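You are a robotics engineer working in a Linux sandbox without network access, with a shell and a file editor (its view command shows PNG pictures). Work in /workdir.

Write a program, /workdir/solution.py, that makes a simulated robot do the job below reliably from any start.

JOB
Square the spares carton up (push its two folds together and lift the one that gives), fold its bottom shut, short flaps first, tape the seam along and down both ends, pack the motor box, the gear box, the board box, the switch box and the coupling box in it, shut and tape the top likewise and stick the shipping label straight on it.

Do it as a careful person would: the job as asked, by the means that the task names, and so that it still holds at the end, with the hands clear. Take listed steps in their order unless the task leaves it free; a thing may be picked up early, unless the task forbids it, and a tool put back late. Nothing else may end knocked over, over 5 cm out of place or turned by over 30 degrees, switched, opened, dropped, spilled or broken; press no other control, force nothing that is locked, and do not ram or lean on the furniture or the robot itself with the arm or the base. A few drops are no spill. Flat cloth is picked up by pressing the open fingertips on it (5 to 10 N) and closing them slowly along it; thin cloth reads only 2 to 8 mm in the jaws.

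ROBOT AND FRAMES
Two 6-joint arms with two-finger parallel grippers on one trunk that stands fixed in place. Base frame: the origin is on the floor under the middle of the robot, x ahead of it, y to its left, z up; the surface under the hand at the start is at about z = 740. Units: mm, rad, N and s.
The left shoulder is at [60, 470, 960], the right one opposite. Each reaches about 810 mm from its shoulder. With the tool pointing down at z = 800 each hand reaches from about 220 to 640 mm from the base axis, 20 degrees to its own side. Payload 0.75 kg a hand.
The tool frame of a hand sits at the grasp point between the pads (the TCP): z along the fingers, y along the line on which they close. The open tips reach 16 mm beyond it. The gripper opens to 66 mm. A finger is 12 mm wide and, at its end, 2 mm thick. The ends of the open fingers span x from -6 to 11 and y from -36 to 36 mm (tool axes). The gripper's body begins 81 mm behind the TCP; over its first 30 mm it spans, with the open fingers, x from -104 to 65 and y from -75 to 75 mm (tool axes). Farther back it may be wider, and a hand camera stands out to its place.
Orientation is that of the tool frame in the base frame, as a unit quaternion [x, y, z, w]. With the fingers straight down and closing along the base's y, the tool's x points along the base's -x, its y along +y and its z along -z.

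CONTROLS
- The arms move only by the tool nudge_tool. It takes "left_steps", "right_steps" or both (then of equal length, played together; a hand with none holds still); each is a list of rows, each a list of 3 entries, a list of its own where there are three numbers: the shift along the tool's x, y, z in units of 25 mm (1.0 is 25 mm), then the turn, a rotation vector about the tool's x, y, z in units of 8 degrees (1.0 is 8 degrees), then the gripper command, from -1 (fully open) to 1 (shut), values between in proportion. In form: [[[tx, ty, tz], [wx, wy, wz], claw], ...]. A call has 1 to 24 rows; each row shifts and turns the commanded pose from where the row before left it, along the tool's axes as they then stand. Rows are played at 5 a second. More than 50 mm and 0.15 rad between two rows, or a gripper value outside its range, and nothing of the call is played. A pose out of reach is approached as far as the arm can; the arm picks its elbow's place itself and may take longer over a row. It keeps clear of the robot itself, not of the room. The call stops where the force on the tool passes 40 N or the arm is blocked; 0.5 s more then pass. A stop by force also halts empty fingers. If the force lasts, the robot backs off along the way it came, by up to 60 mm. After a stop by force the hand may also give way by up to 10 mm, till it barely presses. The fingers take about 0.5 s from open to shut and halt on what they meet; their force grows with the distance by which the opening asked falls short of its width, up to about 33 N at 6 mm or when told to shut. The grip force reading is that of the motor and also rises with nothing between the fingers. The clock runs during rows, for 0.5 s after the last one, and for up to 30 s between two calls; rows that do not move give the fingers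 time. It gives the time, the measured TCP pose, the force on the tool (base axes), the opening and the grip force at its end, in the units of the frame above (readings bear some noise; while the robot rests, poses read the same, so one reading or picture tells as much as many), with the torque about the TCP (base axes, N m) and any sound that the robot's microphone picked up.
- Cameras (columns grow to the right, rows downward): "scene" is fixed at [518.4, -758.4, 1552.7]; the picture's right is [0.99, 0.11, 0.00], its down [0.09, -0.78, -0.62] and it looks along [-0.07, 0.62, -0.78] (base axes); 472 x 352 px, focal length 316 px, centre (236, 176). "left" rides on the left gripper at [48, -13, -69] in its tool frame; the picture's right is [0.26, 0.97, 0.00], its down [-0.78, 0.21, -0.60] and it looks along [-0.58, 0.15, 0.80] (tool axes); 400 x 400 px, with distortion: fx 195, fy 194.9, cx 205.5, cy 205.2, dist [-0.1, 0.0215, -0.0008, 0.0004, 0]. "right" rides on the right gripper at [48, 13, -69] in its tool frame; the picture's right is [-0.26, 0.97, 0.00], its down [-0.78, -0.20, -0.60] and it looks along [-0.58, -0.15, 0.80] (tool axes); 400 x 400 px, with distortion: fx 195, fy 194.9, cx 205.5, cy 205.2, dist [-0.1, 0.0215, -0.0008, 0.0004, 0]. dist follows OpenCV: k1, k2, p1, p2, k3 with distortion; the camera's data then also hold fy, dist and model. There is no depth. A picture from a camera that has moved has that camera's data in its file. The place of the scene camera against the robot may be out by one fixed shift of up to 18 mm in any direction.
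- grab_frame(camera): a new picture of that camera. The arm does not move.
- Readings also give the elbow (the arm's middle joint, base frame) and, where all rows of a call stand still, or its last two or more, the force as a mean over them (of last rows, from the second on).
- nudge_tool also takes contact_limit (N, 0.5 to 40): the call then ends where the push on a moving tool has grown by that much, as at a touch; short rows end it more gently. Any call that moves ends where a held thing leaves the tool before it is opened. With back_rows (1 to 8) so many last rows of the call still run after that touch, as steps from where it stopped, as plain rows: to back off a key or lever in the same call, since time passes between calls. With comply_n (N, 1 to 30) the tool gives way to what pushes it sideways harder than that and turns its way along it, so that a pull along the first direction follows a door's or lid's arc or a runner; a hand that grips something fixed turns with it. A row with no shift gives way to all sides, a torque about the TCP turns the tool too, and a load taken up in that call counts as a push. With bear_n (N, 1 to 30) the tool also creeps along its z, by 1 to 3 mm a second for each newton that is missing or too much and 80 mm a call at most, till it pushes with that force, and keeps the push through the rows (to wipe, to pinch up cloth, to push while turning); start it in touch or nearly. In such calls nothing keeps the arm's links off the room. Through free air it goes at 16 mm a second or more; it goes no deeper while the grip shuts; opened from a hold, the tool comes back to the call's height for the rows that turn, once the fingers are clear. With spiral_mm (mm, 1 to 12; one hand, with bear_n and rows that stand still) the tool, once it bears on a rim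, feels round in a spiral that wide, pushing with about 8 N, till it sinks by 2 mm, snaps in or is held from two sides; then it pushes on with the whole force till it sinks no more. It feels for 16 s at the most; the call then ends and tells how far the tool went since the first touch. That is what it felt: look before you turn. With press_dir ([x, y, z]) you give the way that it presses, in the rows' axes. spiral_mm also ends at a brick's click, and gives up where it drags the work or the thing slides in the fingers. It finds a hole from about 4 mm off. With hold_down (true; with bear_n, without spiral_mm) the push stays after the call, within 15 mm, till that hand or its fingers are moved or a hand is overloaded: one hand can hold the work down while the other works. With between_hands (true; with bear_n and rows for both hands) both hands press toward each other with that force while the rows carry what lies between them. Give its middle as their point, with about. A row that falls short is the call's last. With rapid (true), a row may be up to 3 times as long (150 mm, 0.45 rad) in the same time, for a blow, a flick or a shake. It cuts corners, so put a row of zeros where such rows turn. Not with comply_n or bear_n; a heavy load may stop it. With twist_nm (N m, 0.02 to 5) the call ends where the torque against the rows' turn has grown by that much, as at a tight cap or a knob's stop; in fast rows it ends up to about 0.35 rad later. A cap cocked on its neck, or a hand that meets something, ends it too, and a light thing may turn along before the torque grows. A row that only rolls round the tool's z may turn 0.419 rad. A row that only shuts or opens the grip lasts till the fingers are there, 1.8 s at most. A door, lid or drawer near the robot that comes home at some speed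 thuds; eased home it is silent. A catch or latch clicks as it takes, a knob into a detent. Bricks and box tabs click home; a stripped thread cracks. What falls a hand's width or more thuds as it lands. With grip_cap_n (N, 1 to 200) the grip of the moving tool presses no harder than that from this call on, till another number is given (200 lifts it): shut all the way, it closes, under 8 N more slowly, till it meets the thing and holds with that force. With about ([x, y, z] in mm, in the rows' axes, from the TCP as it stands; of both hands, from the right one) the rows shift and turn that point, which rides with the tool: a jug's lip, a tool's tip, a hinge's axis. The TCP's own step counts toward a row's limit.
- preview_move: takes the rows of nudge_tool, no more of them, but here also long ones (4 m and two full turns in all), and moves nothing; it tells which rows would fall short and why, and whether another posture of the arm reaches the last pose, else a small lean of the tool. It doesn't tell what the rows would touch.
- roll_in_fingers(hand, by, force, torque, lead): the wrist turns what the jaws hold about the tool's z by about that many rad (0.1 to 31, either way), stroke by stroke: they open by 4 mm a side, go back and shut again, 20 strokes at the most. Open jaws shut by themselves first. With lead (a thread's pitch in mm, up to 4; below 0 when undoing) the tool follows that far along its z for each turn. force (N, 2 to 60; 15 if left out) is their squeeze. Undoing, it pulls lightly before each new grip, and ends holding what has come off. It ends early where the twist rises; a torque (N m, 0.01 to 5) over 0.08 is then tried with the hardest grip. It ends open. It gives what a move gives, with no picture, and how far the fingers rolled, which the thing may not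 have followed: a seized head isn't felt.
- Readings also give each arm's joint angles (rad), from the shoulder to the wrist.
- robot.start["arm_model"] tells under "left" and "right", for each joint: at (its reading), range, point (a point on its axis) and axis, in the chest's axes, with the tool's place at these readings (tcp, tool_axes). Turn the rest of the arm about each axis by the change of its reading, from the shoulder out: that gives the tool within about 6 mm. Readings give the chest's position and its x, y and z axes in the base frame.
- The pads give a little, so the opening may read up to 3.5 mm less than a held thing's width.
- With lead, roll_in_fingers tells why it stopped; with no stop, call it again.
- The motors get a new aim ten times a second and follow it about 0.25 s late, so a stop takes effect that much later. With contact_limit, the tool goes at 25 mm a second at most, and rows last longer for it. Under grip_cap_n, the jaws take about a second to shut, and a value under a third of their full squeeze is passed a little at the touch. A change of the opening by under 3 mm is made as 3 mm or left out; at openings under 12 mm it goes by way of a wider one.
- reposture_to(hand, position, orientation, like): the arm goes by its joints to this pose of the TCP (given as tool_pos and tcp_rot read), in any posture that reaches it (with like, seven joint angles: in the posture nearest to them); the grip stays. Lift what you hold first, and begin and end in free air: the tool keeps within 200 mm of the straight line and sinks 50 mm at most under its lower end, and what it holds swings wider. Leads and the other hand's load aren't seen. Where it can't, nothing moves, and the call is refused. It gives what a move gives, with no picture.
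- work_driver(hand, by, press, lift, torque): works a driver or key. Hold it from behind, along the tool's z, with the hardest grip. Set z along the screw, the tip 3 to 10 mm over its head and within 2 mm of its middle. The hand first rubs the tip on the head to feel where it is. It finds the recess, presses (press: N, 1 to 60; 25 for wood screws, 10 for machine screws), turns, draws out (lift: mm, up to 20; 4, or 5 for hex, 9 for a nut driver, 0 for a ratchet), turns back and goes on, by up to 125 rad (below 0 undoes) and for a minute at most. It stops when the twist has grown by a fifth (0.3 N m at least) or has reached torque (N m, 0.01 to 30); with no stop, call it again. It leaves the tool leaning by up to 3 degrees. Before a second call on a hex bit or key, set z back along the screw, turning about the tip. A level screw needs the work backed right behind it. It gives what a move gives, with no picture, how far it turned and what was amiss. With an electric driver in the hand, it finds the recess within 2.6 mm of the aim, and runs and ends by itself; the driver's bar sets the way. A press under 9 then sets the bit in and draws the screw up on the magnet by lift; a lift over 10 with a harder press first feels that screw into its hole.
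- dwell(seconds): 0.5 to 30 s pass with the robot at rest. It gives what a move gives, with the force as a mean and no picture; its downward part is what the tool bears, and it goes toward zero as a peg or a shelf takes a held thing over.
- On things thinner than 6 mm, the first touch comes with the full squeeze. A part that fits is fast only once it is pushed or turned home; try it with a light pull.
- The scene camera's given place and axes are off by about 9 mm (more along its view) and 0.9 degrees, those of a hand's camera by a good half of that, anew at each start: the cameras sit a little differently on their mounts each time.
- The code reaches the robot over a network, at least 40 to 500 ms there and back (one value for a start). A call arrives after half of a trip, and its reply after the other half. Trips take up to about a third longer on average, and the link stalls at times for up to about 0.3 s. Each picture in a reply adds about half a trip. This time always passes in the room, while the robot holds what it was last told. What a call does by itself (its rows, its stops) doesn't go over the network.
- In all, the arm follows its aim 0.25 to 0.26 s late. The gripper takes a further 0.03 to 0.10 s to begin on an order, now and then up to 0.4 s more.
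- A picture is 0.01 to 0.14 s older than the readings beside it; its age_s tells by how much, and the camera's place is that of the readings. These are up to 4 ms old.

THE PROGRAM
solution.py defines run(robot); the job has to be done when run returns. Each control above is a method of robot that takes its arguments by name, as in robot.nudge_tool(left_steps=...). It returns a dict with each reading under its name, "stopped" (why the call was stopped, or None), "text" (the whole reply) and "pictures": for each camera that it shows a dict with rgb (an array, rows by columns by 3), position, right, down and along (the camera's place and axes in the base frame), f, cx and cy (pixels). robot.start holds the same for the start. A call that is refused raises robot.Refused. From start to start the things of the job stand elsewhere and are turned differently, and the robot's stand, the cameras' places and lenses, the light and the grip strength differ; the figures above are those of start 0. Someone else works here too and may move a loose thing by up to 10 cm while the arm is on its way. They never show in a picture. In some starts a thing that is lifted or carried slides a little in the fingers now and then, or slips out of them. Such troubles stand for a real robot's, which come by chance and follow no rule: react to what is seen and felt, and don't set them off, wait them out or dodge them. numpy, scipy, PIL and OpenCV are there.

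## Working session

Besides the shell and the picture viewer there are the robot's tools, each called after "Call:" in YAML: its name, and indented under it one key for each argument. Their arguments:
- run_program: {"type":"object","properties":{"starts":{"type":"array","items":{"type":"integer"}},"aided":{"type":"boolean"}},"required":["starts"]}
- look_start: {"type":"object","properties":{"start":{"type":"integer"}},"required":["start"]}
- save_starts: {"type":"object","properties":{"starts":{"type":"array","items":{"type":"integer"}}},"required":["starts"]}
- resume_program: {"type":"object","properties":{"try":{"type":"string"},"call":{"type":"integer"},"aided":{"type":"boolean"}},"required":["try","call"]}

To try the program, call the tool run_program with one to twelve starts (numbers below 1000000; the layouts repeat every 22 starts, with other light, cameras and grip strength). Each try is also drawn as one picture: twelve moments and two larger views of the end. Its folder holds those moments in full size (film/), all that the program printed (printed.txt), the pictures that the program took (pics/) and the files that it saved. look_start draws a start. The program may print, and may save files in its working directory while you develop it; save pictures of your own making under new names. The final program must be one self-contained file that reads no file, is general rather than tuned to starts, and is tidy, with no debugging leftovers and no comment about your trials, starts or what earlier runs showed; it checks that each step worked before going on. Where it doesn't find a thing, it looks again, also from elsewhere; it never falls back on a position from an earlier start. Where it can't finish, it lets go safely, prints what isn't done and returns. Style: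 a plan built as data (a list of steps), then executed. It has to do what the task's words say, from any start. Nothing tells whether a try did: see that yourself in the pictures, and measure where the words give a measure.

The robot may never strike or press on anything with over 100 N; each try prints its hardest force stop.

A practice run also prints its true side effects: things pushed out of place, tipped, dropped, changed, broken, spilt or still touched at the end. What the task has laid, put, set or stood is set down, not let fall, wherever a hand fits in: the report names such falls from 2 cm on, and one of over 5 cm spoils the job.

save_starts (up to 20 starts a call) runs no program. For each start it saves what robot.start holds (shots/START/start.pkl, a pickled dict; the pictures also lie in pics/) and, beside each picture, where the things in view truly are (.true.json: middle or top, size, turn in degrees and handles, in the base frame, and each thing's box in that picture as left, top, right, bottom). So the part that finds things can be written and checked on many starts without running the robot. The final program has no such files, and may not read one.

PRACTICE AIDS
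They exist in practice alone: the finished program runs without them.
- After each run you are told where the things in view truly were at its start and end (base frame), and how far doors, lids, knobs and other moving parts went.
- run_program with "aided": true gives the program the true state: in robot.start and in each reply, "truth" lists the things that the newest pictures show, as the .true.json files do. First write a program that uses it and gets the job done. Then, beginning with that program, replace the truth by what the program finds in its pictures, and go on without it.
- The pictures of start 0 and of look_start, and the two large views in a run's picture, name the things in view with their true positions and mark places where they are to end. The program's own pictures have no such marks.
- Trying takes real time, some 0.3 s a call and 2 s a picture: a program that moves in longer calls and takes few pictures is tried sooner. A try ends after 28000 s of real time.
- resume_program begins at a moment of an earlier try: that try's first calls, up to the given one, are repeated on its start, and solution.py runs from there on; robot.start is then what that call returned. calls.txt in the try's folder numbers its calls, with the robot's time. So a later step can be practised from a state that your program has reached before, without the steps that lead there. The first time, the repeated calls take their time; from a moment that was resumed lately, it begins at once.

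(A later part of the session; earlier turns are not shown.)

```bash
cd /workdir && wc -l src/*.py && cat src/l_taping.py && cat dev/x6.py dev/x7.py
```

```text
   301 src/a_geometry.py
   153 src/b_things.py
   225 src/c_vision.py
   133 src/d_calibration.py
   160 src/e_survey.py
   273 src/f_arms.py
   121 src/g_bench.py
    90 src/h_prepare.py
   169 src/i_boxes.py
   205 src/j_erect.py
   183 src/k_closing.py
   148 src/l_taping.py
    28 src/m_flip.py
    43 src/y_site.py
    60 src/z_plan.py
  2292 total


# ------------------------------------------------------------ steps: taping

GUN_MASS, GUN_HANDLE_WIDTH = 0.33, 22.0
GUN_TAKEN, GUN_CARRIED = vec(-48, -3, 36), vec(-48, -3, 41)

# The roller's middle along the seam and above it, the gun's slope and twist, the push along and down.
APPROACH = [(-165, 62, 62, 10, 0, 0), (-160, -43, 69, 12, 0, 0), (-148, -55, 72, 12, 0, 0)]
FAR_END = [(-131, -55, 72, 12, 6.5, 0), (-131, -10, 72, 12, 6, 0)]
FAR_EDGE = [(-131, 10, 72, 12, 4.5, 0), (-122, 14, 72, 12, 0.5, 2), (-118, 9, 72, 10, 0, 8),
            (-50, 9, 70, 2, 0, 8)]
SEAM = [(30, 9, 66, 0, 0, 8), (100, 8, 58, 0, 0, 8), (120, 8, 54, 0, 0, 8)]
NEAR_EDGE = [(138, 6, 45, 0, 0, 4), (140, -18, 22, 0, 0, 0), (128, -20, 20, 0, -6, 0)]
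NEAR_END = [(128, -60, 20, 0, -6, 0)]
CUT = [(146, -60, 24, 0, 0, 0), (146, 10, 36, 0, 0, 0), (110, 70, 52, 0, 0, 0), (50, 80, 58, 0, 0, 0)]
TAPING = APPROACH + FAR_END + FAR_EDGE + SEAM + NEAR_EDGE + NEAR_END + CUT


def tool_on_gun(grip):
    """The tool's pose in the gun's frame; grip is its x and z there, and its lean."""
    along, up, lean = grip
    return vec(along, HANDLE[0, 1], up), axes_zy(vec(sin(lean), 0, -cos(lean)), vec(0, 1, 0))


def gun_way(carton, grip, stations):
    """Waypoints that lead the gun's roller through the stations."""
    way = []
    for along, above, slope, twist, push, down in stations:
        left, front, _ = yawed(carton.yaw - twist).T
        axes = np.column_stack([-left * cos(slope) - UP * sin(slope),
                                UP * cos(slope) - left * sin(slope), front])
        pose = carton.at(along, 0, above) - axes @ ROLLER, axes
        way.append(compose(pose, tool_on_gun(grip)) + (SHUT, carton.axes @ vec(push, 0, -down)))
    return way


def hold_gun(arm, grip):
    origin, axes = invert(tool_on_gun(grip))
    balls = np.column_stack([origin + GUN_BALLS[:, :3] @ axes.T, GUN_BALLS[:, 3]])
    arm.hold(balls, GUN_MASS, origin + axes @ ROLL, origin + axes @ ROLLER)


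def edge_hold(carton):
    """The left hand's waypoints to hold the carton down beside the gun's way."""
    toward = heading(carton.yaw + 150, 32)
    axes = axes_zx(toward, cross(toward, UP))
    point = touching(carton.at(84, -68, 0), UP, axes, SHUT)
    return [shifted(point, UP * 35), pushing(point, -UP * 12)]


def on_lying_gun(place, grip, gap, rise):
    """Waypoints from above the lying gun down to a grip on it."""
    point = compose(gun_lying(*place), tool_on_gun(grip)) + (gap,)
    return [shifted(point, UP * rise), point]


def see_lying_gun(bench):
    """Find the gun anew with the right hand's camera; gives by how much it is off."""
    before = bench.gun
    views = [bench.look('right')]
    match = locate(lambda v: gun_red_parts(gun_lying(*v)), before, (6, 6, 3),
                   [Sight.of(views[0], 'red')])
    place = match.values if match.good(0.6, 40) else None
    for height in (260, 380):
        if place is None:
            views += [bench.peek(vec(*before[:2], TABLE), height, 'right'), bench.look('scene')]
            place = find_gun(views, cells_near(bench.things['gun'], 200))
    if place is None:
        raise Failed('the tape gun is not to be seen')
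    place[2] = before[2] + (place[2] - before[2] + 180) % 360 - 180
    bench.put_gun(place)
    return norm((place - before) * (1, 1, 2)) + 100 * (len(views) > 1)


def see_held_gun(bench):
    """Find how the gun sits in the fingers."""
    arm = bench.arms['right']
    arm.hold(NOTHING)
    sight, tool = Sight.of(bench.look('right'), 'red'), bench.pose('right')
    match = locate(lambda v: gun_red_parts(compose(tool, invert(tool_on_gun(v)))),
                   bench.gun_grip, (6, 4, 3), [sight])
    if match.good(0.5, 40):
        bench.gun_grip = match.values
    hold_gun(arm, bench.gun_grip)


def take_gun(bench):
    arm = bench.arms['right']
    for _ in range(3):
        bench.enter('right', on_lying_gun(bench.gun, GUN_TAKEN, OPEN, 90), FLIPPED)
        if see_lying_gun(bench) < 25:
            break
    bench.move('right', on_lying_gun(bench.gun, GUN_TAKEN, OPEN, 40), 10)
    bench.settle('right')
    bench.grip('right', SHUT)
    if abs(bench.gap('right') + 1 - GUN_HANDLE_WIDTH) > 4.5:
        raise Failed('the fingers did not close on the gun\'s handle')
    bench.gun_grip, bench.things['gun'] = GUN_CARRIED, []
    bench.move('right', [pushing(on_lying_gun(bench.gun, GUN_CARRIED, SHUT, 25)[0], UP * 4)], 4)
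    hold_gun(arm, GUN_CARRIED)
    bench.shift('right', UP * 90, 12)


def lead_gun(bench, stations, stride):
    bench.move('right', gun_way(bench.carton, bench.gun_grip, stations), stride, 0.06)


def tape_far_end(bench):
    bench.enter('right', gun_way(bench.carton, bench.gun_grip, TAPING), FLIPPED)
    see_held_gun(bench)
    lead_gun(bench, APPROACH, 14)
    bench.settle('right')
    lead_gun(bench, FAR_END[:1], 4)
    lead_gun(bench, FAR_END[1:], 6)
    lead_gun(bench, FAR_EDGE, 6)


def tape_seam(bench):
    bench.shift('left', UP * 25, 8)
    way = edge_hold(bench.carton)
    bench.move('left', way[:1], 20, 0.1)
    bench.move('left', way[1:], 8)
    lead_gun(bench, SEAM, 9)


def tape_near_end(bench):
    lead_gun(bench, NEAR_EDGE, 4)
    lead_gun(bench, NEAR_END, 6)
    lead_gun(bench, CUT, 12)
    bench.shift('left', UP * 40, 10)


def return_gun(bench):
    arm = bench.arms['right']
    bench.rest('left')
    bench.enter('right', on_lying_gun(bench.gun_home, bench.gun_grip, SHUT, 70), FLIPPED)
    see_held_gun(bench)
    above, down = on_lying_gun(bench.gun_home, bench.gun_grip, SHUT, 20)
    bench.move('right', [above], 10)
    bench.settle('right')
    bench.move('right', [pushing(down, -UP * 5)], 4)
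    arm.hold(NOTHING)
    bench.move('right', [down], 4)
    bench.grip('right', 50)
    bench.put_gun(bench.gun_home)
    bench.move('right', on_lying_gun(bench.gun, GUN_TAKEN, OPEN, 90)[:1], 15)
    see_lying_gun(bench)
SPLIT.update(tape_far_end=1,tape_seam=1,tape_near_end=1)
def back_off(b): pass
_snap0=snap
def gunline(s,T):
    t=T.get('red tape gun');A=s.carton.axes
    if not t or s.gun_grip is None: return ''
    k=T.get('spares carton inside');o=s.carton.at(0,0,0)
    if k: o=vec(*k['top'][:2],o[2])
    c,h=(vec(*t['centre'])-o)@A,(vec(*t['handles'][0])-o)@A;d=h-c
    psi=np.degrees(np.arctan2(d[2],d[0]))+10.3;gx=-vec(cos(psi),0,sin(psi));gy=vec(-sin(psi),0,cos(psi))
    r=c+gx*141.5-gy*50.5;r[1]=c[1]-d[1]*1.5
    g=compose(s.pose('right'),invert(tool_on_gun(s.gun_grip)));m=-g[1][:,0]@A;a=-compose(s.arms['right'].pose,invert(tool_on_gun(s.gun_grip)))[1][:,0]@A
    return f"true roller {_i(r)} psi {psi:.0f} | model {_i((g[0]+g[1]@ROLLER-o)@A)} psi {np.degrees(np.arctan2(m[2],m[0])):.0f} aim psi {np.degrees(np.arctan2(a[2],a[0])):.0f} est {_est(s,'right')@A} gap {s.gap('right')}"
def snap(s,what='spares',camera='scene'):
    x=s.robot.grab_frame(camera='scene');c=_truth(x)
    log(f'    snap {_N[0]}',gunline(s,_TRUTH),'|',c[:28])
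def see_held_gun(b): b.look('left');snap(b)
SPLIT.update(tape_far_end=1,tape_seam=1,tape_near_end=1)
def back_off(b): pass
_snap0=snap
def gunline(s,T):
    t=T.get('red tape gun');A=s.carton.axes
    if not t or s.gun_grip is None: return ''
    k=T.get('spares carton inside');o=s.carton.at(0,0,0)
    if k: o=vec(*k['top'][:2],o[2])
    c,h=(vec(*t['centre'])-o)@A,(vec(*t['handles'][0])-o)@A;d=h-c
    psi=np.degrees(np.arctan2(d[2],d[0]))+10.3;gx=-vec(cos(psi),0,sin(psi));gy=vec(-sin(psi),0,cos(psi))
    r=c+gx*141.5-gy*50.5;r[1]=c[1]-d[1]*1.5
    g=compose(s.pose('right'),invert(tool_on_gun(s.gun_grip)));m=-g[1][:,0]@A;a=-compose(s.arms['right'].pose,invert(tool_on_gun(s.gun_grip)))[1][:,0]@A
    return f"true roller {_i(r)} psi {psi:.0f} | model {_i((g[0]+g[1]@ROLLER-o)@A)} psi {np.degrees(np.arctan2(m[2],m[0])):.0f} aim psi {np.degrees(np.arctan2(a[2],a[0])):.0f} est {_est(s,'right')@A} gap {s.gap('right')}"
def snap(s,what='spares',camera='scene'):
    x=s.robot.grab_frame(camera='scene');c=_truth(x)
    log(f'    snap {_N[0]}',gunline(s,_TRUTH),'|',c[:28])
def see_held_gun(b): b.look('left');snap(b)

SPLIT.clear();SPLIT['go']=1
def go(b,side,*st,v=6):
    c=replace(b.carton,centre=b.carton.centre+b.carton.axes[:,1]*side);log('  go',side,st)
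    b.move('right',gun_way(c,b.gun_grip,st),v,.06)
def f(b):
    b.gun_grip=vec(-48,-3,38);hold_gun(b.arms['right'],b.gun_grip)
    go(b,0,(-108,20,70,0,0,0),v=14);b.settle('right')
    for u,N in((-108,2),(-88,3.5),(-68,5),(-48,6.5),(-28,8.5)): go(b,0,(u,12,70,0,0,N),(u+20,12,70,0,0,N))
    b.shift('left', UP * 25, 8);way = edge_hold(b.carton);b.move('left', way[:1], 20, 0.1);b.move('left', way[1:], 8)
    go(b,0,(-8,20,70,0,0,0),(35,20,68,0,0,0),(35,12,68,0,0,8.5),(60,12,66,0,0,8.5))
    go(b,14,(62,12,66,0,0,8.5),(85,12,64,0,0,8.5))
    go(b,0,(87,12,64,0,0,8.5),(122,12,58,0,0,8.5))
    go(b,0,(126,20,54,0,0,0),(146,12,40,0,0,0),(146,-14,22,0,0,0),(136,-14,20,0,-4,0),(136,-34,20,0,-4,0),(134,-34,20,0,-6,0),(134,-60,20,0,-6,0))
    go(b,0,*CUT,v=14)
    b.look('left')
PLAN[:]=[Step('t',f,tries=1)]
```

```bash
cd /workdir && cat src/f_arms.py
```

```text
# ------------------------------------------------------------------ motion

ROWS, ROW_SHIFT, ROW_TURN = 24, 49.5, 0.149
STIFFNESS = vec(76, 160, 220, 45, 42, 12)
GRAVITY = vec(0, 0, -9.81)
STRAIGHT_WRIST = 0.25
TRAVEL_ROOM = 22.0
TABLE_TOP = block(vec(700, -200, TABLE - 50), np.eye(3), (1000, 2200, 100))
NOTHING = np.zeros((0, 4))
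UPRIGHT, FLIPPED = (False,), (True,)


def joint_path(hand, route):
    """Postures along a route of postures, at most one row apart."""
    path = [route[0]]
    for a, b in zip(route, route[1:]):
        position, axes = forward(hand, np.linspace(a, b, 13))
        shift = np.linalg.norm(np.diff(position, axis=0), axis=1).max()
        twist = np.linalg.norm(np.diff(axes, axis=0), axis=(1, 2)).max() / np.sqrt(2)
        count = int(np.ceil(max(12 * shift / 46, 12 * twist / 0.14, np.abs(b - a).max() / 0.2)))
        path += list(np.linspace(a, b, count + 1)[1:])


class Arm:
    """One arm's aim, what it holds, and the commands that get it there despite sag and friction."""

    def __init__(self, hand, aim):
        self.hand, self.aim, self.gap = hand, aim, OPEN
        self.sense, self.bias = np.zeros(6), np.zeros(6)
        self.command, self.command_known = forward(hand, aim), False
        self.force = np.zeros(3)
        self.hold(NOTHING)

    def hold(self, balls, mass=0.0, middle=np.zeros(3), contact=vec(0, 0, TIP)):
        """Say what the hand holds, and with which point it pushes; all in the tool frame."""
        self.held, self.mass, self.middle, self.contact = balls, mass, middle, contact

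    @property
    def pose(self):
        return forward(self.hand, self.aim)

    @property
    def waypoint(self):
        return self.pose + (self.gap, self.force)

    @property
    def flipped(self):
        return self.aim[4] < 0

    def balls(self, postures, gap):
        return arm_balls(self.hand, postures, np.vstack([self.held, hand_balls(self.hand, gap)]))

    def order(self, q, offset):
        """Take q as the aim; gives the joint angles to command for it."""
        self.sense = np.clip(self.sense + (q - self.aim) / 0.004, -1, 1)
        self.aim = q
        position, axes, elbow, wrist, _ = links(self.hand, q)
        own = joint_torques(self.hand, q, [
            (0.3 * SHOULDER[self.hand] + 0.7 * elbow, 0.8 * GRAVITY, 2),
            ((elbow + wrist) / 2, 0.75 * GRAVITY, 3), (wrist + axes[:, 2] * 75, 0.85 * GRAVITY, 6)])
        load = joint_torques(self.hand, q, [(position + axes @ self.middle, self.mass * GRAVITY, 6),
                                            (position + axes @ self.contact, -self.force, 6)])
        sag = own * vec(0, 0.0028, 0.0027, 0.017, 0.004, 0) + load / STIFFNESS
        friction = vec(0.0047, 0.0032 + 0.0012 * abs(own[1]), 0.008, 0.002, 0.0016, 0.005)
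        command = q - offset - sag - self.bias + friction * self.sense
        command[2] = max(command[2], CRANK + 0.2)
        return command

    def row(self, q, gap, force, offset):
        """The row of nudge_tool that leads toward a posture, an opening and a push."""
        self.force = force
        shift, axes = compose(invert(self.command), forward(self.hand, self.order(q, offset)))
        shift, twist = (np.round(step * limit / max(limit, norm(step)), 6)
                        for step, limit in ((shift, ROW_SHIFT), (spin_of(axes), ROW_TURN)))
        self.command, self.gap = compose(self.command, (shift, spin(twist))), gap
        return [(shift / 25).tolist(), (twist / np.radians(8)).tolist(), float(1 - 2 * gap / OPEN)]


class Rig:
    """The robot in true coordinates.

    A waypoint is (position, axes, opening of the fingers), and may have a force to push with.
    """

    def __init__(self, robot):
        self.robot, self.reading = robot, robot.start
        self.calibration = Calibration(robot.start)
        self.arms = {hand: Arm(hand, joints(robot.start, hand)) for hand in HANDS}
        self.things = {'table': [TABLE_TOP], 'platform': [PLATFORM]}
        self.random = np.random.default_rng(1)

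    def posture(self, hand):
        return joints(self.reading, hand) + self.calibration.offset[hand]

    def pose(self, hand):
        return forward(hand, self.posture(hand))

    def gap(self, hand):
        return self.reading[f'{hand}_finger_gap']

    def lag(self, hand):
        """How far the tool is from where it should be."""
        return self.pose(hand)[0] - self.arms[hand].pose[0]

    def look(self, camera, shrink=1):
        self.reading = {**self.reading, **self.robot.grab_frame(camera=camera)}
        view = self.calibration.place(View(self.reading, camera, shrink))
        for hand, arm in self.arms.items():
            view.hide_balls(arm.balls(self.posture(hand), SHUT)[:len(arm.held)], 8)
        return view

    def call(self, control, hands, **arguments):
        """Use a control that moves; after a stop, the arms carry on from where they are."""
        try:
            self.reading = getattr(self.robot, control)(**arguments)
            trouble = self.reading['stopped']
            if not trouble and 'out of reach' in self.reading['text']:
                trouble = 'a pose was out of reach'
        except self.robot.Refused as refusal:
            trouble = f'refused: {refusal}'
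        if trouble:
            for hand in hands:
                arm = self.arms[hand]
                arm.aim, arm.force = self.posture(hand), np.zeros(3)
                arm.sense, arm.bias = np.zeros(6), np.zeros(6)
                arm.command, arm.command_known = forward(hand, joints(self.reading, hand)), False
            raise (Slipped if 'left the tool' in trouble else Failed)(trouble)

    def play(self, stages, **options):
        """Run each hand through its list of (posture, opening, force), one row for each."""
        for first in range(0, min(map(len, stages.values())), ROWS):
            rows = {f'{hand}_steps': [self.arms[hand].row(*state, self.calibration.offset[hand])
                                      for state in stage[first:first + ROWS]]
                    for hand, stage in stages.items()}
            self.call('nudge_tool', stages, **rows, **options)

    def reposture(self, hand, q):
        arm = self.arms[hand]
        command = arm.order(q, self.calibration.offset[hand])
        arm.command, arm.command_known = forward(hand, command), True
        self.call('reposture_to', [hand], hand=hand, position=arm.command[0].tolist(),
                  orientation=Rotation.from_matrix(arm.command[1]).as_quat().tolist(),
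                  like=np.insert(command * MIRROR[hand], 2, 0).tolist())

    def together(self, paths, stride=36.0, swing=0.12, **options):
        """Straight moves through each hand's waypoints, at most stride mm and swing rad a row."""
        paths = {hand: [self.arms[hand].waypoint] + list(points) for hand, points in paths.items()}
        counts = np.max([[max(step_count(a, b, stride, swing),
                              int(2.4 * norm(force_of(b) - force_of(a)) / stride))
                          for a, b in zip(points, points[1:])] for points in paths.values()], axis=0)
        stages = {hand: [] for hand in paths}
        for hand, points in paths.items():
            flipped = self.arms[hand].flipped
            if follow(hand, points, flipped, self.calibration.offset[hand])[1] < -6:
                raise Failed(f'the {hand} arm cannot follow its way')
            for a, b, count in zip(points, points[1:], counts):
                gaps = np.linspace(a[2] if min(a[2], b[2]) >= 12 else b[2], b[2], count + 1)
                forces = np.linspace(force_of(a), force_of(b), count + 1)
                postures = [inverse(hand, pose, flipped)[0] for pose in blend(a, b, count)]
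                stages[hand] += zip(postures, gaps[1:], forces[1:])
        self.play(stages, **options)

    def move(self, hand, points, stride=36.0, swing=0.12, **options):
        self.together({hand: points}, stride, swing, **options)

    def slide(self, hand, point, direction, stride):
        """Slide on a face to a waypoint, pushing along a direction as its friction asks."""
        for _ in range(6):
            self.move(hand, [point], stride)
            behind = -self.lag(hand) @ direction
            if abs(behind) < 6:
                return
            point = pushing(point, point[3] + direction * np.clip(behind / 5, -3, 3))
        raise Failed(f'the {hand} hand is held back')

    def shift(self, hand, shift, stride=36.0):
        self.move(hand, [shifted(self.arms[hand].waypoint[:3], shift)], stride)

    def grip(self, hand, gap, **options):
        arm = self.arms[hand]
        self.play({hand: [(arm.aim, gap, arm.force)] * 2}, **options)

    def settle(self, hand):
        """In free air, take out what is left of the arm's error."""
        arm = self.arms[hand]
        aim, arm.aim = arm.aim, self.posture(hand)
        arm.bias = arm.bias + arm.aim - aim
        self.play({hand: [(aim, arm.gap, arm.force)] * 2})

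    def room(self, hand, postures, gap, touched=(), without=()):
        """The arm's clearance in each posture; fingers and load may be touching some things."""
        arm, other = self.arms[hand], self.arms[OTHER[hand]]
        balls = arm.balls(postures, gap)
        room = np.full(balls.shape[:-1], 200.0)
        if 'arm' not in without:
            room = room_to_balls(balls, other.balls(other.aim, other.gap))
        tool = np.s_[..., :-len(FOREARM_BALLS) - len(UPPER_ARM_BALLS)]
        room[tool] = np.minimum(room, room_to_balls(balls, np.array([[*SHOULDER[hand], 110]])))[tool]
        for first, names in ((0, set(self.things) - set(touched)),
                             (len(arm.held) + FINGER_BALLS, set(self.things) & set(touched))):
            blocks = [part for name in names - set(without) for part in self.things[name]]
            if blocks:
                room[..., first:] = np.minimum(room[..., first:],
                                               room_to_blocks(balls[..., first:, :], blocks))
        return room.min(-1)

    def path_through(self, hand, points, flips):
        """Postures through the waypoints with the handier of the wrist's two ways, and the slack."""
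        aim, offset = self.arms[hand].aim, self.calibration.offset[hand]
        return max((follow(hand, points, flipped, offset) for flipped in flips),
                   key=lambda way: min(way[1], 20) - np.abs(way[0][0] - aim).sum() / 2)

    def ease(self, hand, points, touched=(), without=('arm',), flips=(False, True)):
        """The margin, in mm, by which an arm can follow waypoints clear of everything."""
        path, slack = self.path_through(hand, points, flips)
        if slack < 0:
            return slack
        gap = max(point[2] for point in points)
        return min(slack, self.room(hand, path, gap, touched, without).min())

    def route(self, hand, goal, gap):
        """Postures of a free way: the straight one, ever higher ones, then ones that swerve."""
        ends = np.array([self.arms[hand].aim, goal])
        room_at_ends = self.room(hand, ends, gap)
        lift, inset = vec(0, -1, 0, 0, 0, 0), vec(1, 1, 3, 1, 1, 1) / 10
        lifts = sorted(itertools.product((0, 0.12, 0.25, 0.45), repeat=2), key=sum)
        least, best_vias, best_path = np.inf, None, None
        for attempt in range(400):
            if attempt < len(lifts):
                vias = np.linspace(*(ends + np.outer(lifts[attempt], lift)), 3)
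            else:
                swerve = self.random.normal(size=(3, 6)) * vec(3, 2, 3, 5, 4, 5) * [[1], [3], [1]]
                vias = np.clip(best_vias + swerve * self.random.uniform(0.05, 0.5) / 10,
                               LOWEST + inset, HIGHEST - inset)
            path = joint_path(hand, [ends[0], *vias, goal])
            away = np.abs(path[:, None] - ends).max(2)
            need = np.minimum(TRAVEL_ROOM, (room_at_ends - 2 + 40 * away).min(1))
            lack = (need - self.room(hand, path, gap)).max() + 100 * (path < LOWEST).any()
            if lack <= 0:
                return path
            if lack + len(path) / 10 < least:
                least, best_vias, best_path = lack + len(path) / 10, vias, path
        if least - len(best_path) / 10 > TRAVEL_ROOM / 2:
            raise Failed(f'no free way for the {hand} arm')
        return best_path

    def travel(self, hand, goal, gap):
        """Go to a posture by a free way; rows cannot straighten the wrist, so repostures do that."""
        arm = self.arms[hand]
        path, stage = self.route(hand, goal, gap), []
        arm.bias, arm.force = np.zeros(6), np.zeros(3)
        if not arm.command_known:
            self.reposture(hand, arm.aim)
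        bent = np.abs(path[:, 4]) > STRAIGHT_WRIST
        bent[[0, -1]] = True
        for i in np.flatnonzero(bent)[1:]:
            if bent[i - 1] and path[i - 1, 4] * path[i, 4] > 0:
                stage.append((path[i], gap, arm.force))
            else:
                self.play({hand: stage})
                self.reposture(hand, path[i])
                stage = []
        self.play({hand: stage + [(goal, gap, arm.force)]})

    def enter(self, hand, points, flips=(False, True)):
        """Go to the first of the waypoints, in a posture from which the others can be followed."""
        path, slack = self.path_through(hand, points, flips)
        if slack < -5:
            raise Failed(f'out of the {hand} arm\'s reach')
        self.travel(hand, path[0], points[0][2])
```

```bash
cd /workdir && cat src/b_things.py src/g_bench.py src/k_closing.py
```

```text
# ------------------------------------------------------------------ things

BOXES = {'motor box': ('blue', (92, 48, 46)), 'gear box': ('yellow', (62, 50, 32)),
         'board box': ('green', (75, 50, 22)), 'switch box': ('red', (56, 40, 26)),
         'coupling box': ('white', (56, 38, 30))}
LENGTH, WIDTH, BOARD, FLAP = 240.0, 170.0, 4.0, 86.0
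LONG_CREASE, SHORT_CREASE = 50.5, 46.5
SIDES = ('left', 'right', 'front', 'back')
FEEDER_SIZE, LABEL_SIZE, LABEL_AHEAD = (118, 120, 75), (114, 76), 25.0


@dataclass
class Carton:
    """The carton as a tube with a flap at either end of each wall.

    Its axes run toward the left (short) wall, toward the front (long) wall and along the tube,
    toward the upper flaps. The flaps' angles are in the order of SIDES; 90 is shut.
    """
    centre: np.ndarray
    axes: np.ndarray
    opening: float = 90.0
    upper: tuple = (0, 0, 0, 0)
    lower: tuple = (0, 0, 0, 0)

    @classmethod
    def lying(cls, x, y, yaw, opening):
        """Lying on the long wall whose middle is at (x, y); yaw points to its left."""
        left = heading(yaw)
        rise = UP * sin(opening) - left * cos(opening)
        centre = vec(x, y, TABLE + BOARD) + rise * WIDTH / 2
        return cls(centre, np.column_stack([left, -UP, cross(UP, left)]), opening)

    @classmethod
    def standing(cls, x, y, yaw, opening=90.0, upper=(0, 0, 0, 0), shut_below=False):
        height = LONG_CREASE + (1 if shut_below else FLAP + 1)
        return cls(vec(x, y, TABLE + height), yawed(yaw), opening, tuple(upper),
                   (90 * shut_below,) * 4)

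    @property
    def yaw(self):
        return bearing(self.axes[:, 0])

    @property
    def shut_below(self):
        return any(self.lower)

    def wall(self, side):
        """Middle of a wall's inner face, its outward normal, direction, length and half height."""
        left, front, _ = self.axes.T
        across = front * sin(self.opening) + left * cos(self.opening)
        if side in ('left', 'right'):
            sign = 1 if side == 'left' else -1
            outward = sign * (left * sin(self.opening) - front * cos(self.opening))
            return self.centre + sign * left * LENGTH / 2, outward, across, WIDTH, SHORT_CREASE
        sign = 1 if side == 'front' else -1
        return self.centre + sign * across * WIDTH / 2, sign * front, left, LENGTH, LONG_CREASE

    def blocks(self):
        """The four walls, then the upper and the lower flaps."""
        walls, flaps, axis = [], {1: [], -1: []}, self.axes[:, 2]
        for side, upper, lower in zip(SIDES, self.upper, self.lower):
            middle, outward, along, length, half = self.wall(side)
            walls.append([middle + outward * BOARD / 2, along * length / 2, axis * half,
                          outward * BOARD / 2])
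            for end, angle in ((1, upper), (-1, lower)):
                radial = end * axis * cos(angle) - outward * sin(angle)
                face = outward * cos(angle) + end * axis * sin(angle)
                crease = middle + outward * BOARD / 2 + end * axis * (half - sin(angle))
                flaps[end].append([crease + radial * FLAP / 2, along * (length / 2 - 3),
                                   radial * FLAP / 2, face * BOARD / 2])
        return np.array(walls + flaps[1] + flaps[-1])

    def opened(self, opening):
        """The same tube with another opening and its back wall where it is."""
        other = replace(self, opening=opening)
        return replace(other, centre=self.centre + self.wall('back')[0] - other.wall('back')[0])

    def folded(self, **angles):
        return replace(self, upper=tuple(angles.get(s, a) for s, a in zip(SIDES, self.upper)))

    def at(self, left, front, above):
        """A point given along the carton's axes, from the middle of its shut upper face."""
        return self.centre + self.axes @ vec(left, front, above + LONG_CREASE + 1)

    def flap(self, side, angle, along, radius):
        """A point inside an upper flap, with the flap's radial, normal and crease directions."""
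        middle, outward, crease, _, half = self.wall(side)
        axis = self.axes[:, 2]
        radial = axis * cos(angle) - outward * sin(angle)
        point = middle + outward * BOARD / 2 + axis * half + crease * along + radial * radius
        return point, radial, outward * cos(angle) + axis * sin(angle), crease

    def pinch(self, side, angle, along, lean, gap=SHUT, radius=70):
        """Waypoint that holds a flap by its faces; the hand leans along the crease."""
        point, radial, _, crease = self.flap(side, angle, along, radius)
        return point, axes_zx(-radial * cos(lean) - crease * sin(lean), crease), gap

    def press(self, side, angle, along, radius, axes, gap=SHUT, across=0.0):
        """Waypoint with a fingertip that holds a flap at a fold angle against its spring."""
        point, radial, normal, _ = self.flap(side, angle, along, radius)
        spring = self.wall(side)[3] * (0.65 + 0.006 * angle) / radius * (angle >= 0)
        return pushing(touching(point + normal * BOARD / 2, normal, axes, gap, across),
                       -spring * (normal + 0.4 * cos(angle) * radial))

    def stroke(self, side, angle, along, lean, tilt, gap, radius=56, finger=1):
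        """Waypoint with the hand as in a pinch at angle tilt and one fingertip on the flap.

        finger is 1 for the one that such a pinch has outside the flap, -1 for the other.
        """
        axes = self.pinch(side, tilt, along, lean)[1]
        outer = np.sign(axes[:, 1] @ self.flap(side, tilt, along, radius)[2])
        return self.press(side, angle, along, radius, axes, gap, finger * outer * gap / 2)


def box_block(size, x, y, yaw, floor=TABLE):
    return block(vec(x, y, floor + size[2] / 2), yawed(yaw), size)


def label_block(x, y, yaw):
    """The label on its feeder; yaw points from the free end to the feeder's back."""
    return box_block(LABEL_SIZE + (0.4,), x, y, yaw, TABLE + FEEDER_SIZE[2])


def feeder_block(x, y, yaw):
    return box_block(FEEDER_SIZE, *(vec(x, y, 0) + heading(yaw) * LABEL_AHEAD)[:2], yaw)


# The tape gun's frame: x from the handle to the roller, z along the roll's axle.
GUN_HEIGHT = 29.0
ROLL, ROLLER = vec(38, 7.5, 0), vec(141.5, -50.5, 0)
HANDLE = block(vec(-89, -17, 0), np.eye(3), (128, 22, 32))
HUB = np.array([ROLL + heading(a) * 37 + UP * 26 for a in range(0, 360, 15)])
GUN_BALLS = np.array(
    [(*ROLLER[:2], z, 12) for z in (-14, 0, 14)]
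    + [(*(ROLL + heading(a) * 40)[:2], z, 15) for a in range(0, 360, 30) for z in (-12, 12)]
    + [(x, -17, 0, 16) for x in np.linspace(-140, -30, 7)]
    + [(x, y, z, 10) for x, y in ((128, -22), (110, -35), (110, -10)) for z in (-18, 18)], float)


def gun_lying(x, y, yaw):
    return vec(x, y, TABLE + GUN_HEIGHT), yawed(yaw)


def gun_red_parts(pose):
    return [pose[0] + part @ pose[1].T for part in (corners(HANDLE), HUB)]


def gun_blocks(pose):
    parts = (HANDLE, block(ROLL, np.eye(3), (110, 110, 58)),
             block(vec(122, -32, 0), np.eye(3), (64, 62, 58)))
    return [np.vstack([pose[0] + pose[1] @ part[0], part[1:] @ pose[1].T]) for part in parts]


# --------------------------------------------------------------- the bench

UNSEEN = [block(vec(600, -200, TABLE + 40), np.eye(3), (800, 2200, 80)),
          block(vec(880, -400, TABLE + 140), np.eye(3), (400, 900, 280))]


def looking(hand, eye, target, roll=0.0):
    """Waypoint with the hand's camera at eye and the target seen clear of the fingers."""
    axes = axes_zx(target - eye, SHOULDER[hand] - eye - UP * 300) @ turn(2, roll)
    axes = axes @ turn(1, 0.44) @ turn(0, -CAMERA[hand][1] / 83)
    return eye - axes @ CAMERA[hand], axes, OPEN


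def shade(balls, eye, points):
    """The share of the points that the balls hide from an eye."""
    rays, offsets = points - eye, balls[:, :3] - eye
    along = offsets @ (rays / np.linalg.norm(rays, axis=1, keepdims=True)).T
    return ((offsets ** 2).sum(1)[:, None] - along ** 2 < (balls[:, 3:] + 12) ** 2).any(0).mean()


def nearer_hand(point):
    return min(HANDS, key=lambda hand: norm(point[:2] - SHOULDER[hand][:2]))


class Bench(Rig):
    """The robot together with what it has seen of the things on the table."""

    def __init__(self, robot):
        super().__init__(robot)
        self.things['unseen'] = UNSEEN
        self.carton = self.gun = self.gun_home = self.gun_grip = self.label = self.site = None
        self.depth = self.clear = None
        self.packed = []

    def put_carton(self, carton):
        self.carton, self.things['carton'] = carton, list(carton.blocks())

    def put_gun(self, place):
        self.gun, self.things['gun'] = place, gun_blocks(gun_lying(*place))

    def put_label(self, place):
        self.label, self.things['feeder'] = place, [feeder_block(*place), label_block(*place)]

    def loose(self, without=()):
        """The blocks of what stands on the table."""
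        return [part for name, blocks in self.things.items() for part in blocks
                if name not in ('table', 'platform', 'unseen', *without)]

    def rest(self, hand):
        """Move an arm aside, to where it hides little of the carton from the scene camera."""
        arm, side = self.arms[hand], np.sign(SHOULDER[hand][1])
        points = (corners(self.things['carton']).reshape(-1, 3) if self.carton
                  else np.insert(GRID[30:90:10, 120:240:10].reshape(-1, 2), 2, TABLE, axis=1))
        postures = [vec(side * waist, -0.45, 1.9, 0, 1.2, 0) for waist in (-0.1, 0.25, 0.6, 0.95)]
        eye = self.calibration.scene[0]
        goal = min(postures, key=lambda q: shade(arm.balls(q, OPEN), eye, points) + side * q[0] / 30)
        if np.abs(goal - arm.aim).max() > 0.15:
            self.travel(hand, goal, OPEN)

    def make_way(self, hand, points):
        """Send the other arm aside if it is near where this one is to go."""
        path = self.path_through(hand, points, (False, True))[0]
        if self.room(hand, path, OPEN, without=self.things).min() < 70:
            self.rest(OTHER[hand])

    def peek(self, target, height=300.0, hand=None, toward=None):
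        """A hand camera's view of a point from above."""
        hand = hand or nearer_hand(target)
        toward = unit((SHOULDER[hand] - target) * (1, 1, 0)) if toward is None else toward
        for back, higher in itertools.product(range(80, 600, 60), (0, 60)):
            point = looking(hand, target + UP * (height + higher) + toward * back, target)
            if self.ease(hand, [point], flips=(False,)) > 15:
                self.make_way(hand, [point])
                self.enter(hand, [point], (False,))
                return self.look(hand)
        raise Failed('no place to look from')

    def sight_of(self, view, name, colour):
        """The evidence for a thing in a view, with all other known things hidden."""
        others = self.loose([name] + self.packed)
        if others:
            view.hide_pieces(list(corners(others)), 2)
        return Sight.of(view, colour)

    def see_carton(self, make, guess, spread, free_hands=HANDS):
        """Find the carton as make(values); where the view is poor, look again and from elsewhere."""
        guess, spread = vec(*guess), vec(*spread)
        centre, views = make(guess).centre, []
        for attempt in range(3):
            if attempt == 1:
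                for hand in free_hands:
                    self.rest(hand)
                views = [self.look(hand, 2) for hand in HANDS if hand not in free_hands
                         and not len(self.arms[hand].held)
                         and norm(self.pose(hand)[0] - centre) < 330]
            if attempt == 2:
                views += [self.peek(centre, 260, hand) for hand in free_hands[-1:]]
            sights = [self.sight_of(view, 'carton', 'brown')
                      for view in views + [self.look('scene')]]
            wider = spread * np.where(np.arange(len(spread)) < 3, 1 + attempt, 1)
            match = locate(lambda v: corners(make(v).blocks()), guess, wider, sights)
            doubt = np.diag(np.linalg.inv(match.information + np.diag(wider ** -2))) ** 0.5
            last_word = attempt >= 1 + bool(free_hands)
            if match.good(0.7 - 0.05 * attempt, 45) and doubt[:3].max() < 1.2 + 3 * last_word:
                self.put_carton(make(match.values))
                return match.values
        raise Failed('the carton does not show where or as it should be')

    def see_box(self, name, views, reach):
        """Look for a box in the views, within reach of where it was; True if it is found."""
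        allowed = (self.depth > 0) & ~cells_near(self.loose([name]), 3)
        if self.gun is not None:
            allowed &= ~cells_near(gun_blocks(gun_lying(*self.gun)), 30)
        if name in self.things:
            allowed &= cells_near(self.things[name], reach)
        found = find_box(name, views, allowed, any_way_up=reach > 200)
        if found is not None:
            self.things[name] = [found]
        return found is not None


# -------------------------------------------------- steps: folding the flaps

def see_standing(bench, free_hands=HANDS, doubt=(8, 8, 4)):
    """Find the standing carton anew; gives by how much it is off where it was thought to be."""
    before = bench.carton
    skews = not any(before.upper + before.lower)
    bench.see_carton(lambda v: replace(before, centre=vec(*v[:2], before.centre[2]),
                                       axes=yawed(v[2]), opening=v[3] if skews else 90.0),
                     (*before.centre[:2], before.yaw, before.opening), (*doubt, 12 if skews else 0.1),
                     free_hands)
    return np.abs(corners(bench.carton.blocks()) - corners(before.blocks())).max()


def right_flap_way(carton):
    """The right hand pinches its short flap, squares the tube by it and folds the flap half way.

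    An open tube is worked well past square first, so that its creases give and it stays square.
    """
    def grip(opening, angle=0, gap=SHUT):
        return carton.opened(opening).pinch('right', angle, -50, 35, gap, 80)

    square = 90 if carton.shut_below else 91
    openings = [] if carton.shut_below else [*np.linspace(carton.opening, 132, 7)[1:], 118, 104, square]
    first = grip(carton.opening, 0, OPEN)
    return ([drawn_back(first, 60, OPEN), first] + [grip(opening) for opening in openings]
            + [pushing(grip(square, angle), -UP * force)
               for angle, force in ((0, 7), (10, 9), (24, 9), (39, 9), (54, 7))])


def right_stroke_way(carton):
    """The outer fingertip strokes the flap down.

    In the open tube it creases the flap so far that it stays down, and comes out again.
    Over the contents it goes on to hold the flap.
    """
    stations = [(58, -61, 35, 53, 12, 69), (70, -62, 35, 46, 22, 70), (84, -60, 35, 34, 32, 68)]
    if carton.shut_below:
        stations += [(94, -48, 30, 14, 34, 66), (96, -25, 20, -12, 28, 62), (95, -5, 12, -35, 12, 50)]
    else:
        stations += [(angle, -58, 36, tilt, 34, radius) for angle, tilt, radius in (
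            (100, 20, 64), (120, 12, 56), (138, 11, 50), (110, 11, 52), (80, 11, 58))]
    return [carton.stroke('right', *station) for station in stations]


def right_flap_hold(carton):
    """The right hand's waypoints to keep its flap down from outside, clear of the back flap."""
    point = carton.stroke('right', 95, 36, 0, -46, SHUT, 34)
    return [shifted(point[:3], UP * 45), point, pushing(point, -UP * 7)]


def steadying_grip(carton, gap=SHUT):
    return carton.pinch('front', 0, -30, -20, gap)


def bracing_way(carton):
    """The right hand astride the front flap's end, one fingertip on its flap, one on the wall."""
    axes = carton.pinch('front', -20, 0, -57)[1]
    inner = -np.sign(axes[:, 1] @ carton.axes[:, 1])
    wide, narrow = (carton.press('right', 98, 51, 32, axes, gap, inner * gap / 2) for gap in (60, 37))
    return [shifted(wide[:3], carton.axes @ vec(-40, 10, 75)), shifted(wide[:3], UP * 25),
            pushing(wide, -UP * 6), pushing(narrow, -UP * 6)]


def straddle(carton, short, roll=0.0, gap=OPEN):
    """The left hand astride the back flap's end, its inner fingertip on the left flap."""
    axes = carton.pinch('back', roll, 0, 50 - roll / 10)[1]
    inner = np.sign(axes[:, 1] @ carton.axes[:, 1])
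    radius = np.interp(short, (15, 75, 104), (73, 55, 36))
    return carton.press('left', short, -34, radius, axes, gap, inner * gap / 2)


def left_flap_way(carton):
    way = [straddle(carton, short) for short in (-18, 0, 15, 30, 45, 60, 75, 88)]
    return [shifted(way[0], carton.axes @ vec(15, 0, 60))] + way


def back_flap_way(carton):
    """The outer finger folds the back flap, while the inner one keeps the left flap under it."""
    def harder(point, forward, down):
        return pushing(point, point[3] + carton.axes @ vec(0, forward, -down))

    way = [harder(straddle(carton, 100, roll, gap), forward, down)
           for roll, gap, forward, down in ((0, 66, 0, 2), (25, 62, 2, 3), (45, 52, 6, 5),
                                            (49, 39, 8, 6))]
    return way + [harder(carton.stroke('back', angle, along, 45, tilt, gap, radius), forward, down)
                  for angle, along, tilt, gap, radius, forward, down in (
                      (64, 86, 44, 35, 41, 5, 5), (69, 86, 20, 54, 42, 4, 3),
                      (80, 84, 4, 62, 44, 2.5, 2), (90, 80, -6, 54, 48, 2.5, 1),
                      (90, 70, -10, 12, 67, 2, 1))]


def back_flap_hold(carton):
    return pushing(carton.stroke('back', 90, 70, 45, -12, SHUT, 67), -UP * 13)


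def front_flap_way(carton):
    """The right hand's fingertip folds the front flap."""
    axes = carton.pinch('front', -30, 0, -25)[1]
    way = [carton.press('front', angle, -20, np.interp(angle, (15, 90), (74, 62)), axes)
           for angle in (-20, 0, 15, 30, 45, 60, 75, 90)]
    return [shifted(way[0], UP * 70)] + way


def seam_hold(carton):
    """The left hand's waypoints from holding the back flap to holding both across the seam."""
    def astride(tilt, force):
        return pushing(carton.stroke('back', 90, 70, 50, tilt, 46, 64), -UP * force)
    return [astride(-12, 10), astride(0, 15)]


def fold_right_flap(bench):
    """The left hand holds the carton by its back flap while the right one folds the right flap."""
    see_standing(bench)
    hold, square = back_flap_grip(bench.carton, OPEN), bench.carton.opened(90)
    way = [drawn_back(hold, 70, OPEN), hold] + left_flap_way(square) + back_flap_way(square)
    bench.make_way('left', way)
    bench.enter('left', way)
    bench.enter('right', right_flap_way(bench.carton) + right_stroke_way(square))
    if see_standing(bench, ()) > 20:
        raise Failed('the carton has been moved')
    hold, way = back_flap_grip(bench.carton, OPEN), right_flap_way(bench.carton)
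    pinch_flap(bench, 'left', hold)
    bench.move('left', [pushing(back_flap_grip(bench.carton), -UP * 6)], 8)
    pinch_flap(bench, 'right', way[1])
    bench.move('right', way[2:-4], 12, 0.07)
    bench.move('right', way[-4:], 7, 0.07)
    bench.put_carton(bench.carton.opened(90).folded(right=90))
    bench.move('right', right_stroke_way(bench.carton), 7, 0.07)
    if bench.carton.shut_below:
        bench.move('right', right_flap_hold(bench.carton)[1:], 10)
    else:
        bench.shift('right', UP * 90, 20)
        grip = steadying_grip(bench.carton, OPEN)
        bench.enter('right', [drawn_back(grip, 60, OPEN), grip])
        pinch_flap(bench, 'right', grip)
        bench.move('right', [pushing(steadying_grip(bench.carton), -UP * 8)], 8)


def let_go(bench, hand, gap, distance):
    here = bench.arms[hand].pose
    bench.move(hand, [drawn_back(here, 0, gap)] * 2 + [drawn_back(here, distance, gap)], 20)


def fold_left_flap(bench):
    way = left_flap_way(bench.carton)
    let_go(bench, 'left', 44, 75)
    bench.move('left', way[:2], 25)
    bench.move('left', way[2:], 7)
    bench.put_carton(bench.carton.folded(left=90))


def fold_back_flap(bench):
    carton = bench.carton
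    if not carton.shut_below:
        let_go(bench, 'right', OPEN, 60)
        way = bracing_way(carton)
        bench.enter('right', way)
        bench.move('right', way[1:], 12)
    way = back_flap_way(carton)
    bench.move('left', way[:-1], 7, 0.06)
    bench.slide('left', way[-1], carton.axes[:, 1], 7)
    bench.move('left', [back_flap_hold(carton)], 7)
    bench.put_carton(carton.folded(back=90))
    if carton.shut_below:
        bench.shift('right', carton.axes @ vec(-25, 0, 30), 10)
        bench.shift('right', carton.axes @ vec(-15, 0, 80), 25)
    else:
        bench.move('right', bracing_way(carton)[-2::-1], 15)
    see_standing(bench, ())


def fold_front_flap(bench):
    way = front_flap_way(bench.carton)
    bench.enter('right', way)
    bench.move('right', way[1:2], 20)
    bench.move('right', way[2:], 8)
    bench.put_carton(bench.carton.folded(front=90))
    bench.move('left', seam_hold(bench.carton), 7, 0.06)
    bench.shift('right', UP * 20, 8)
    bench.shift('right', UP * 70)
    see_standing(bench, ())
```

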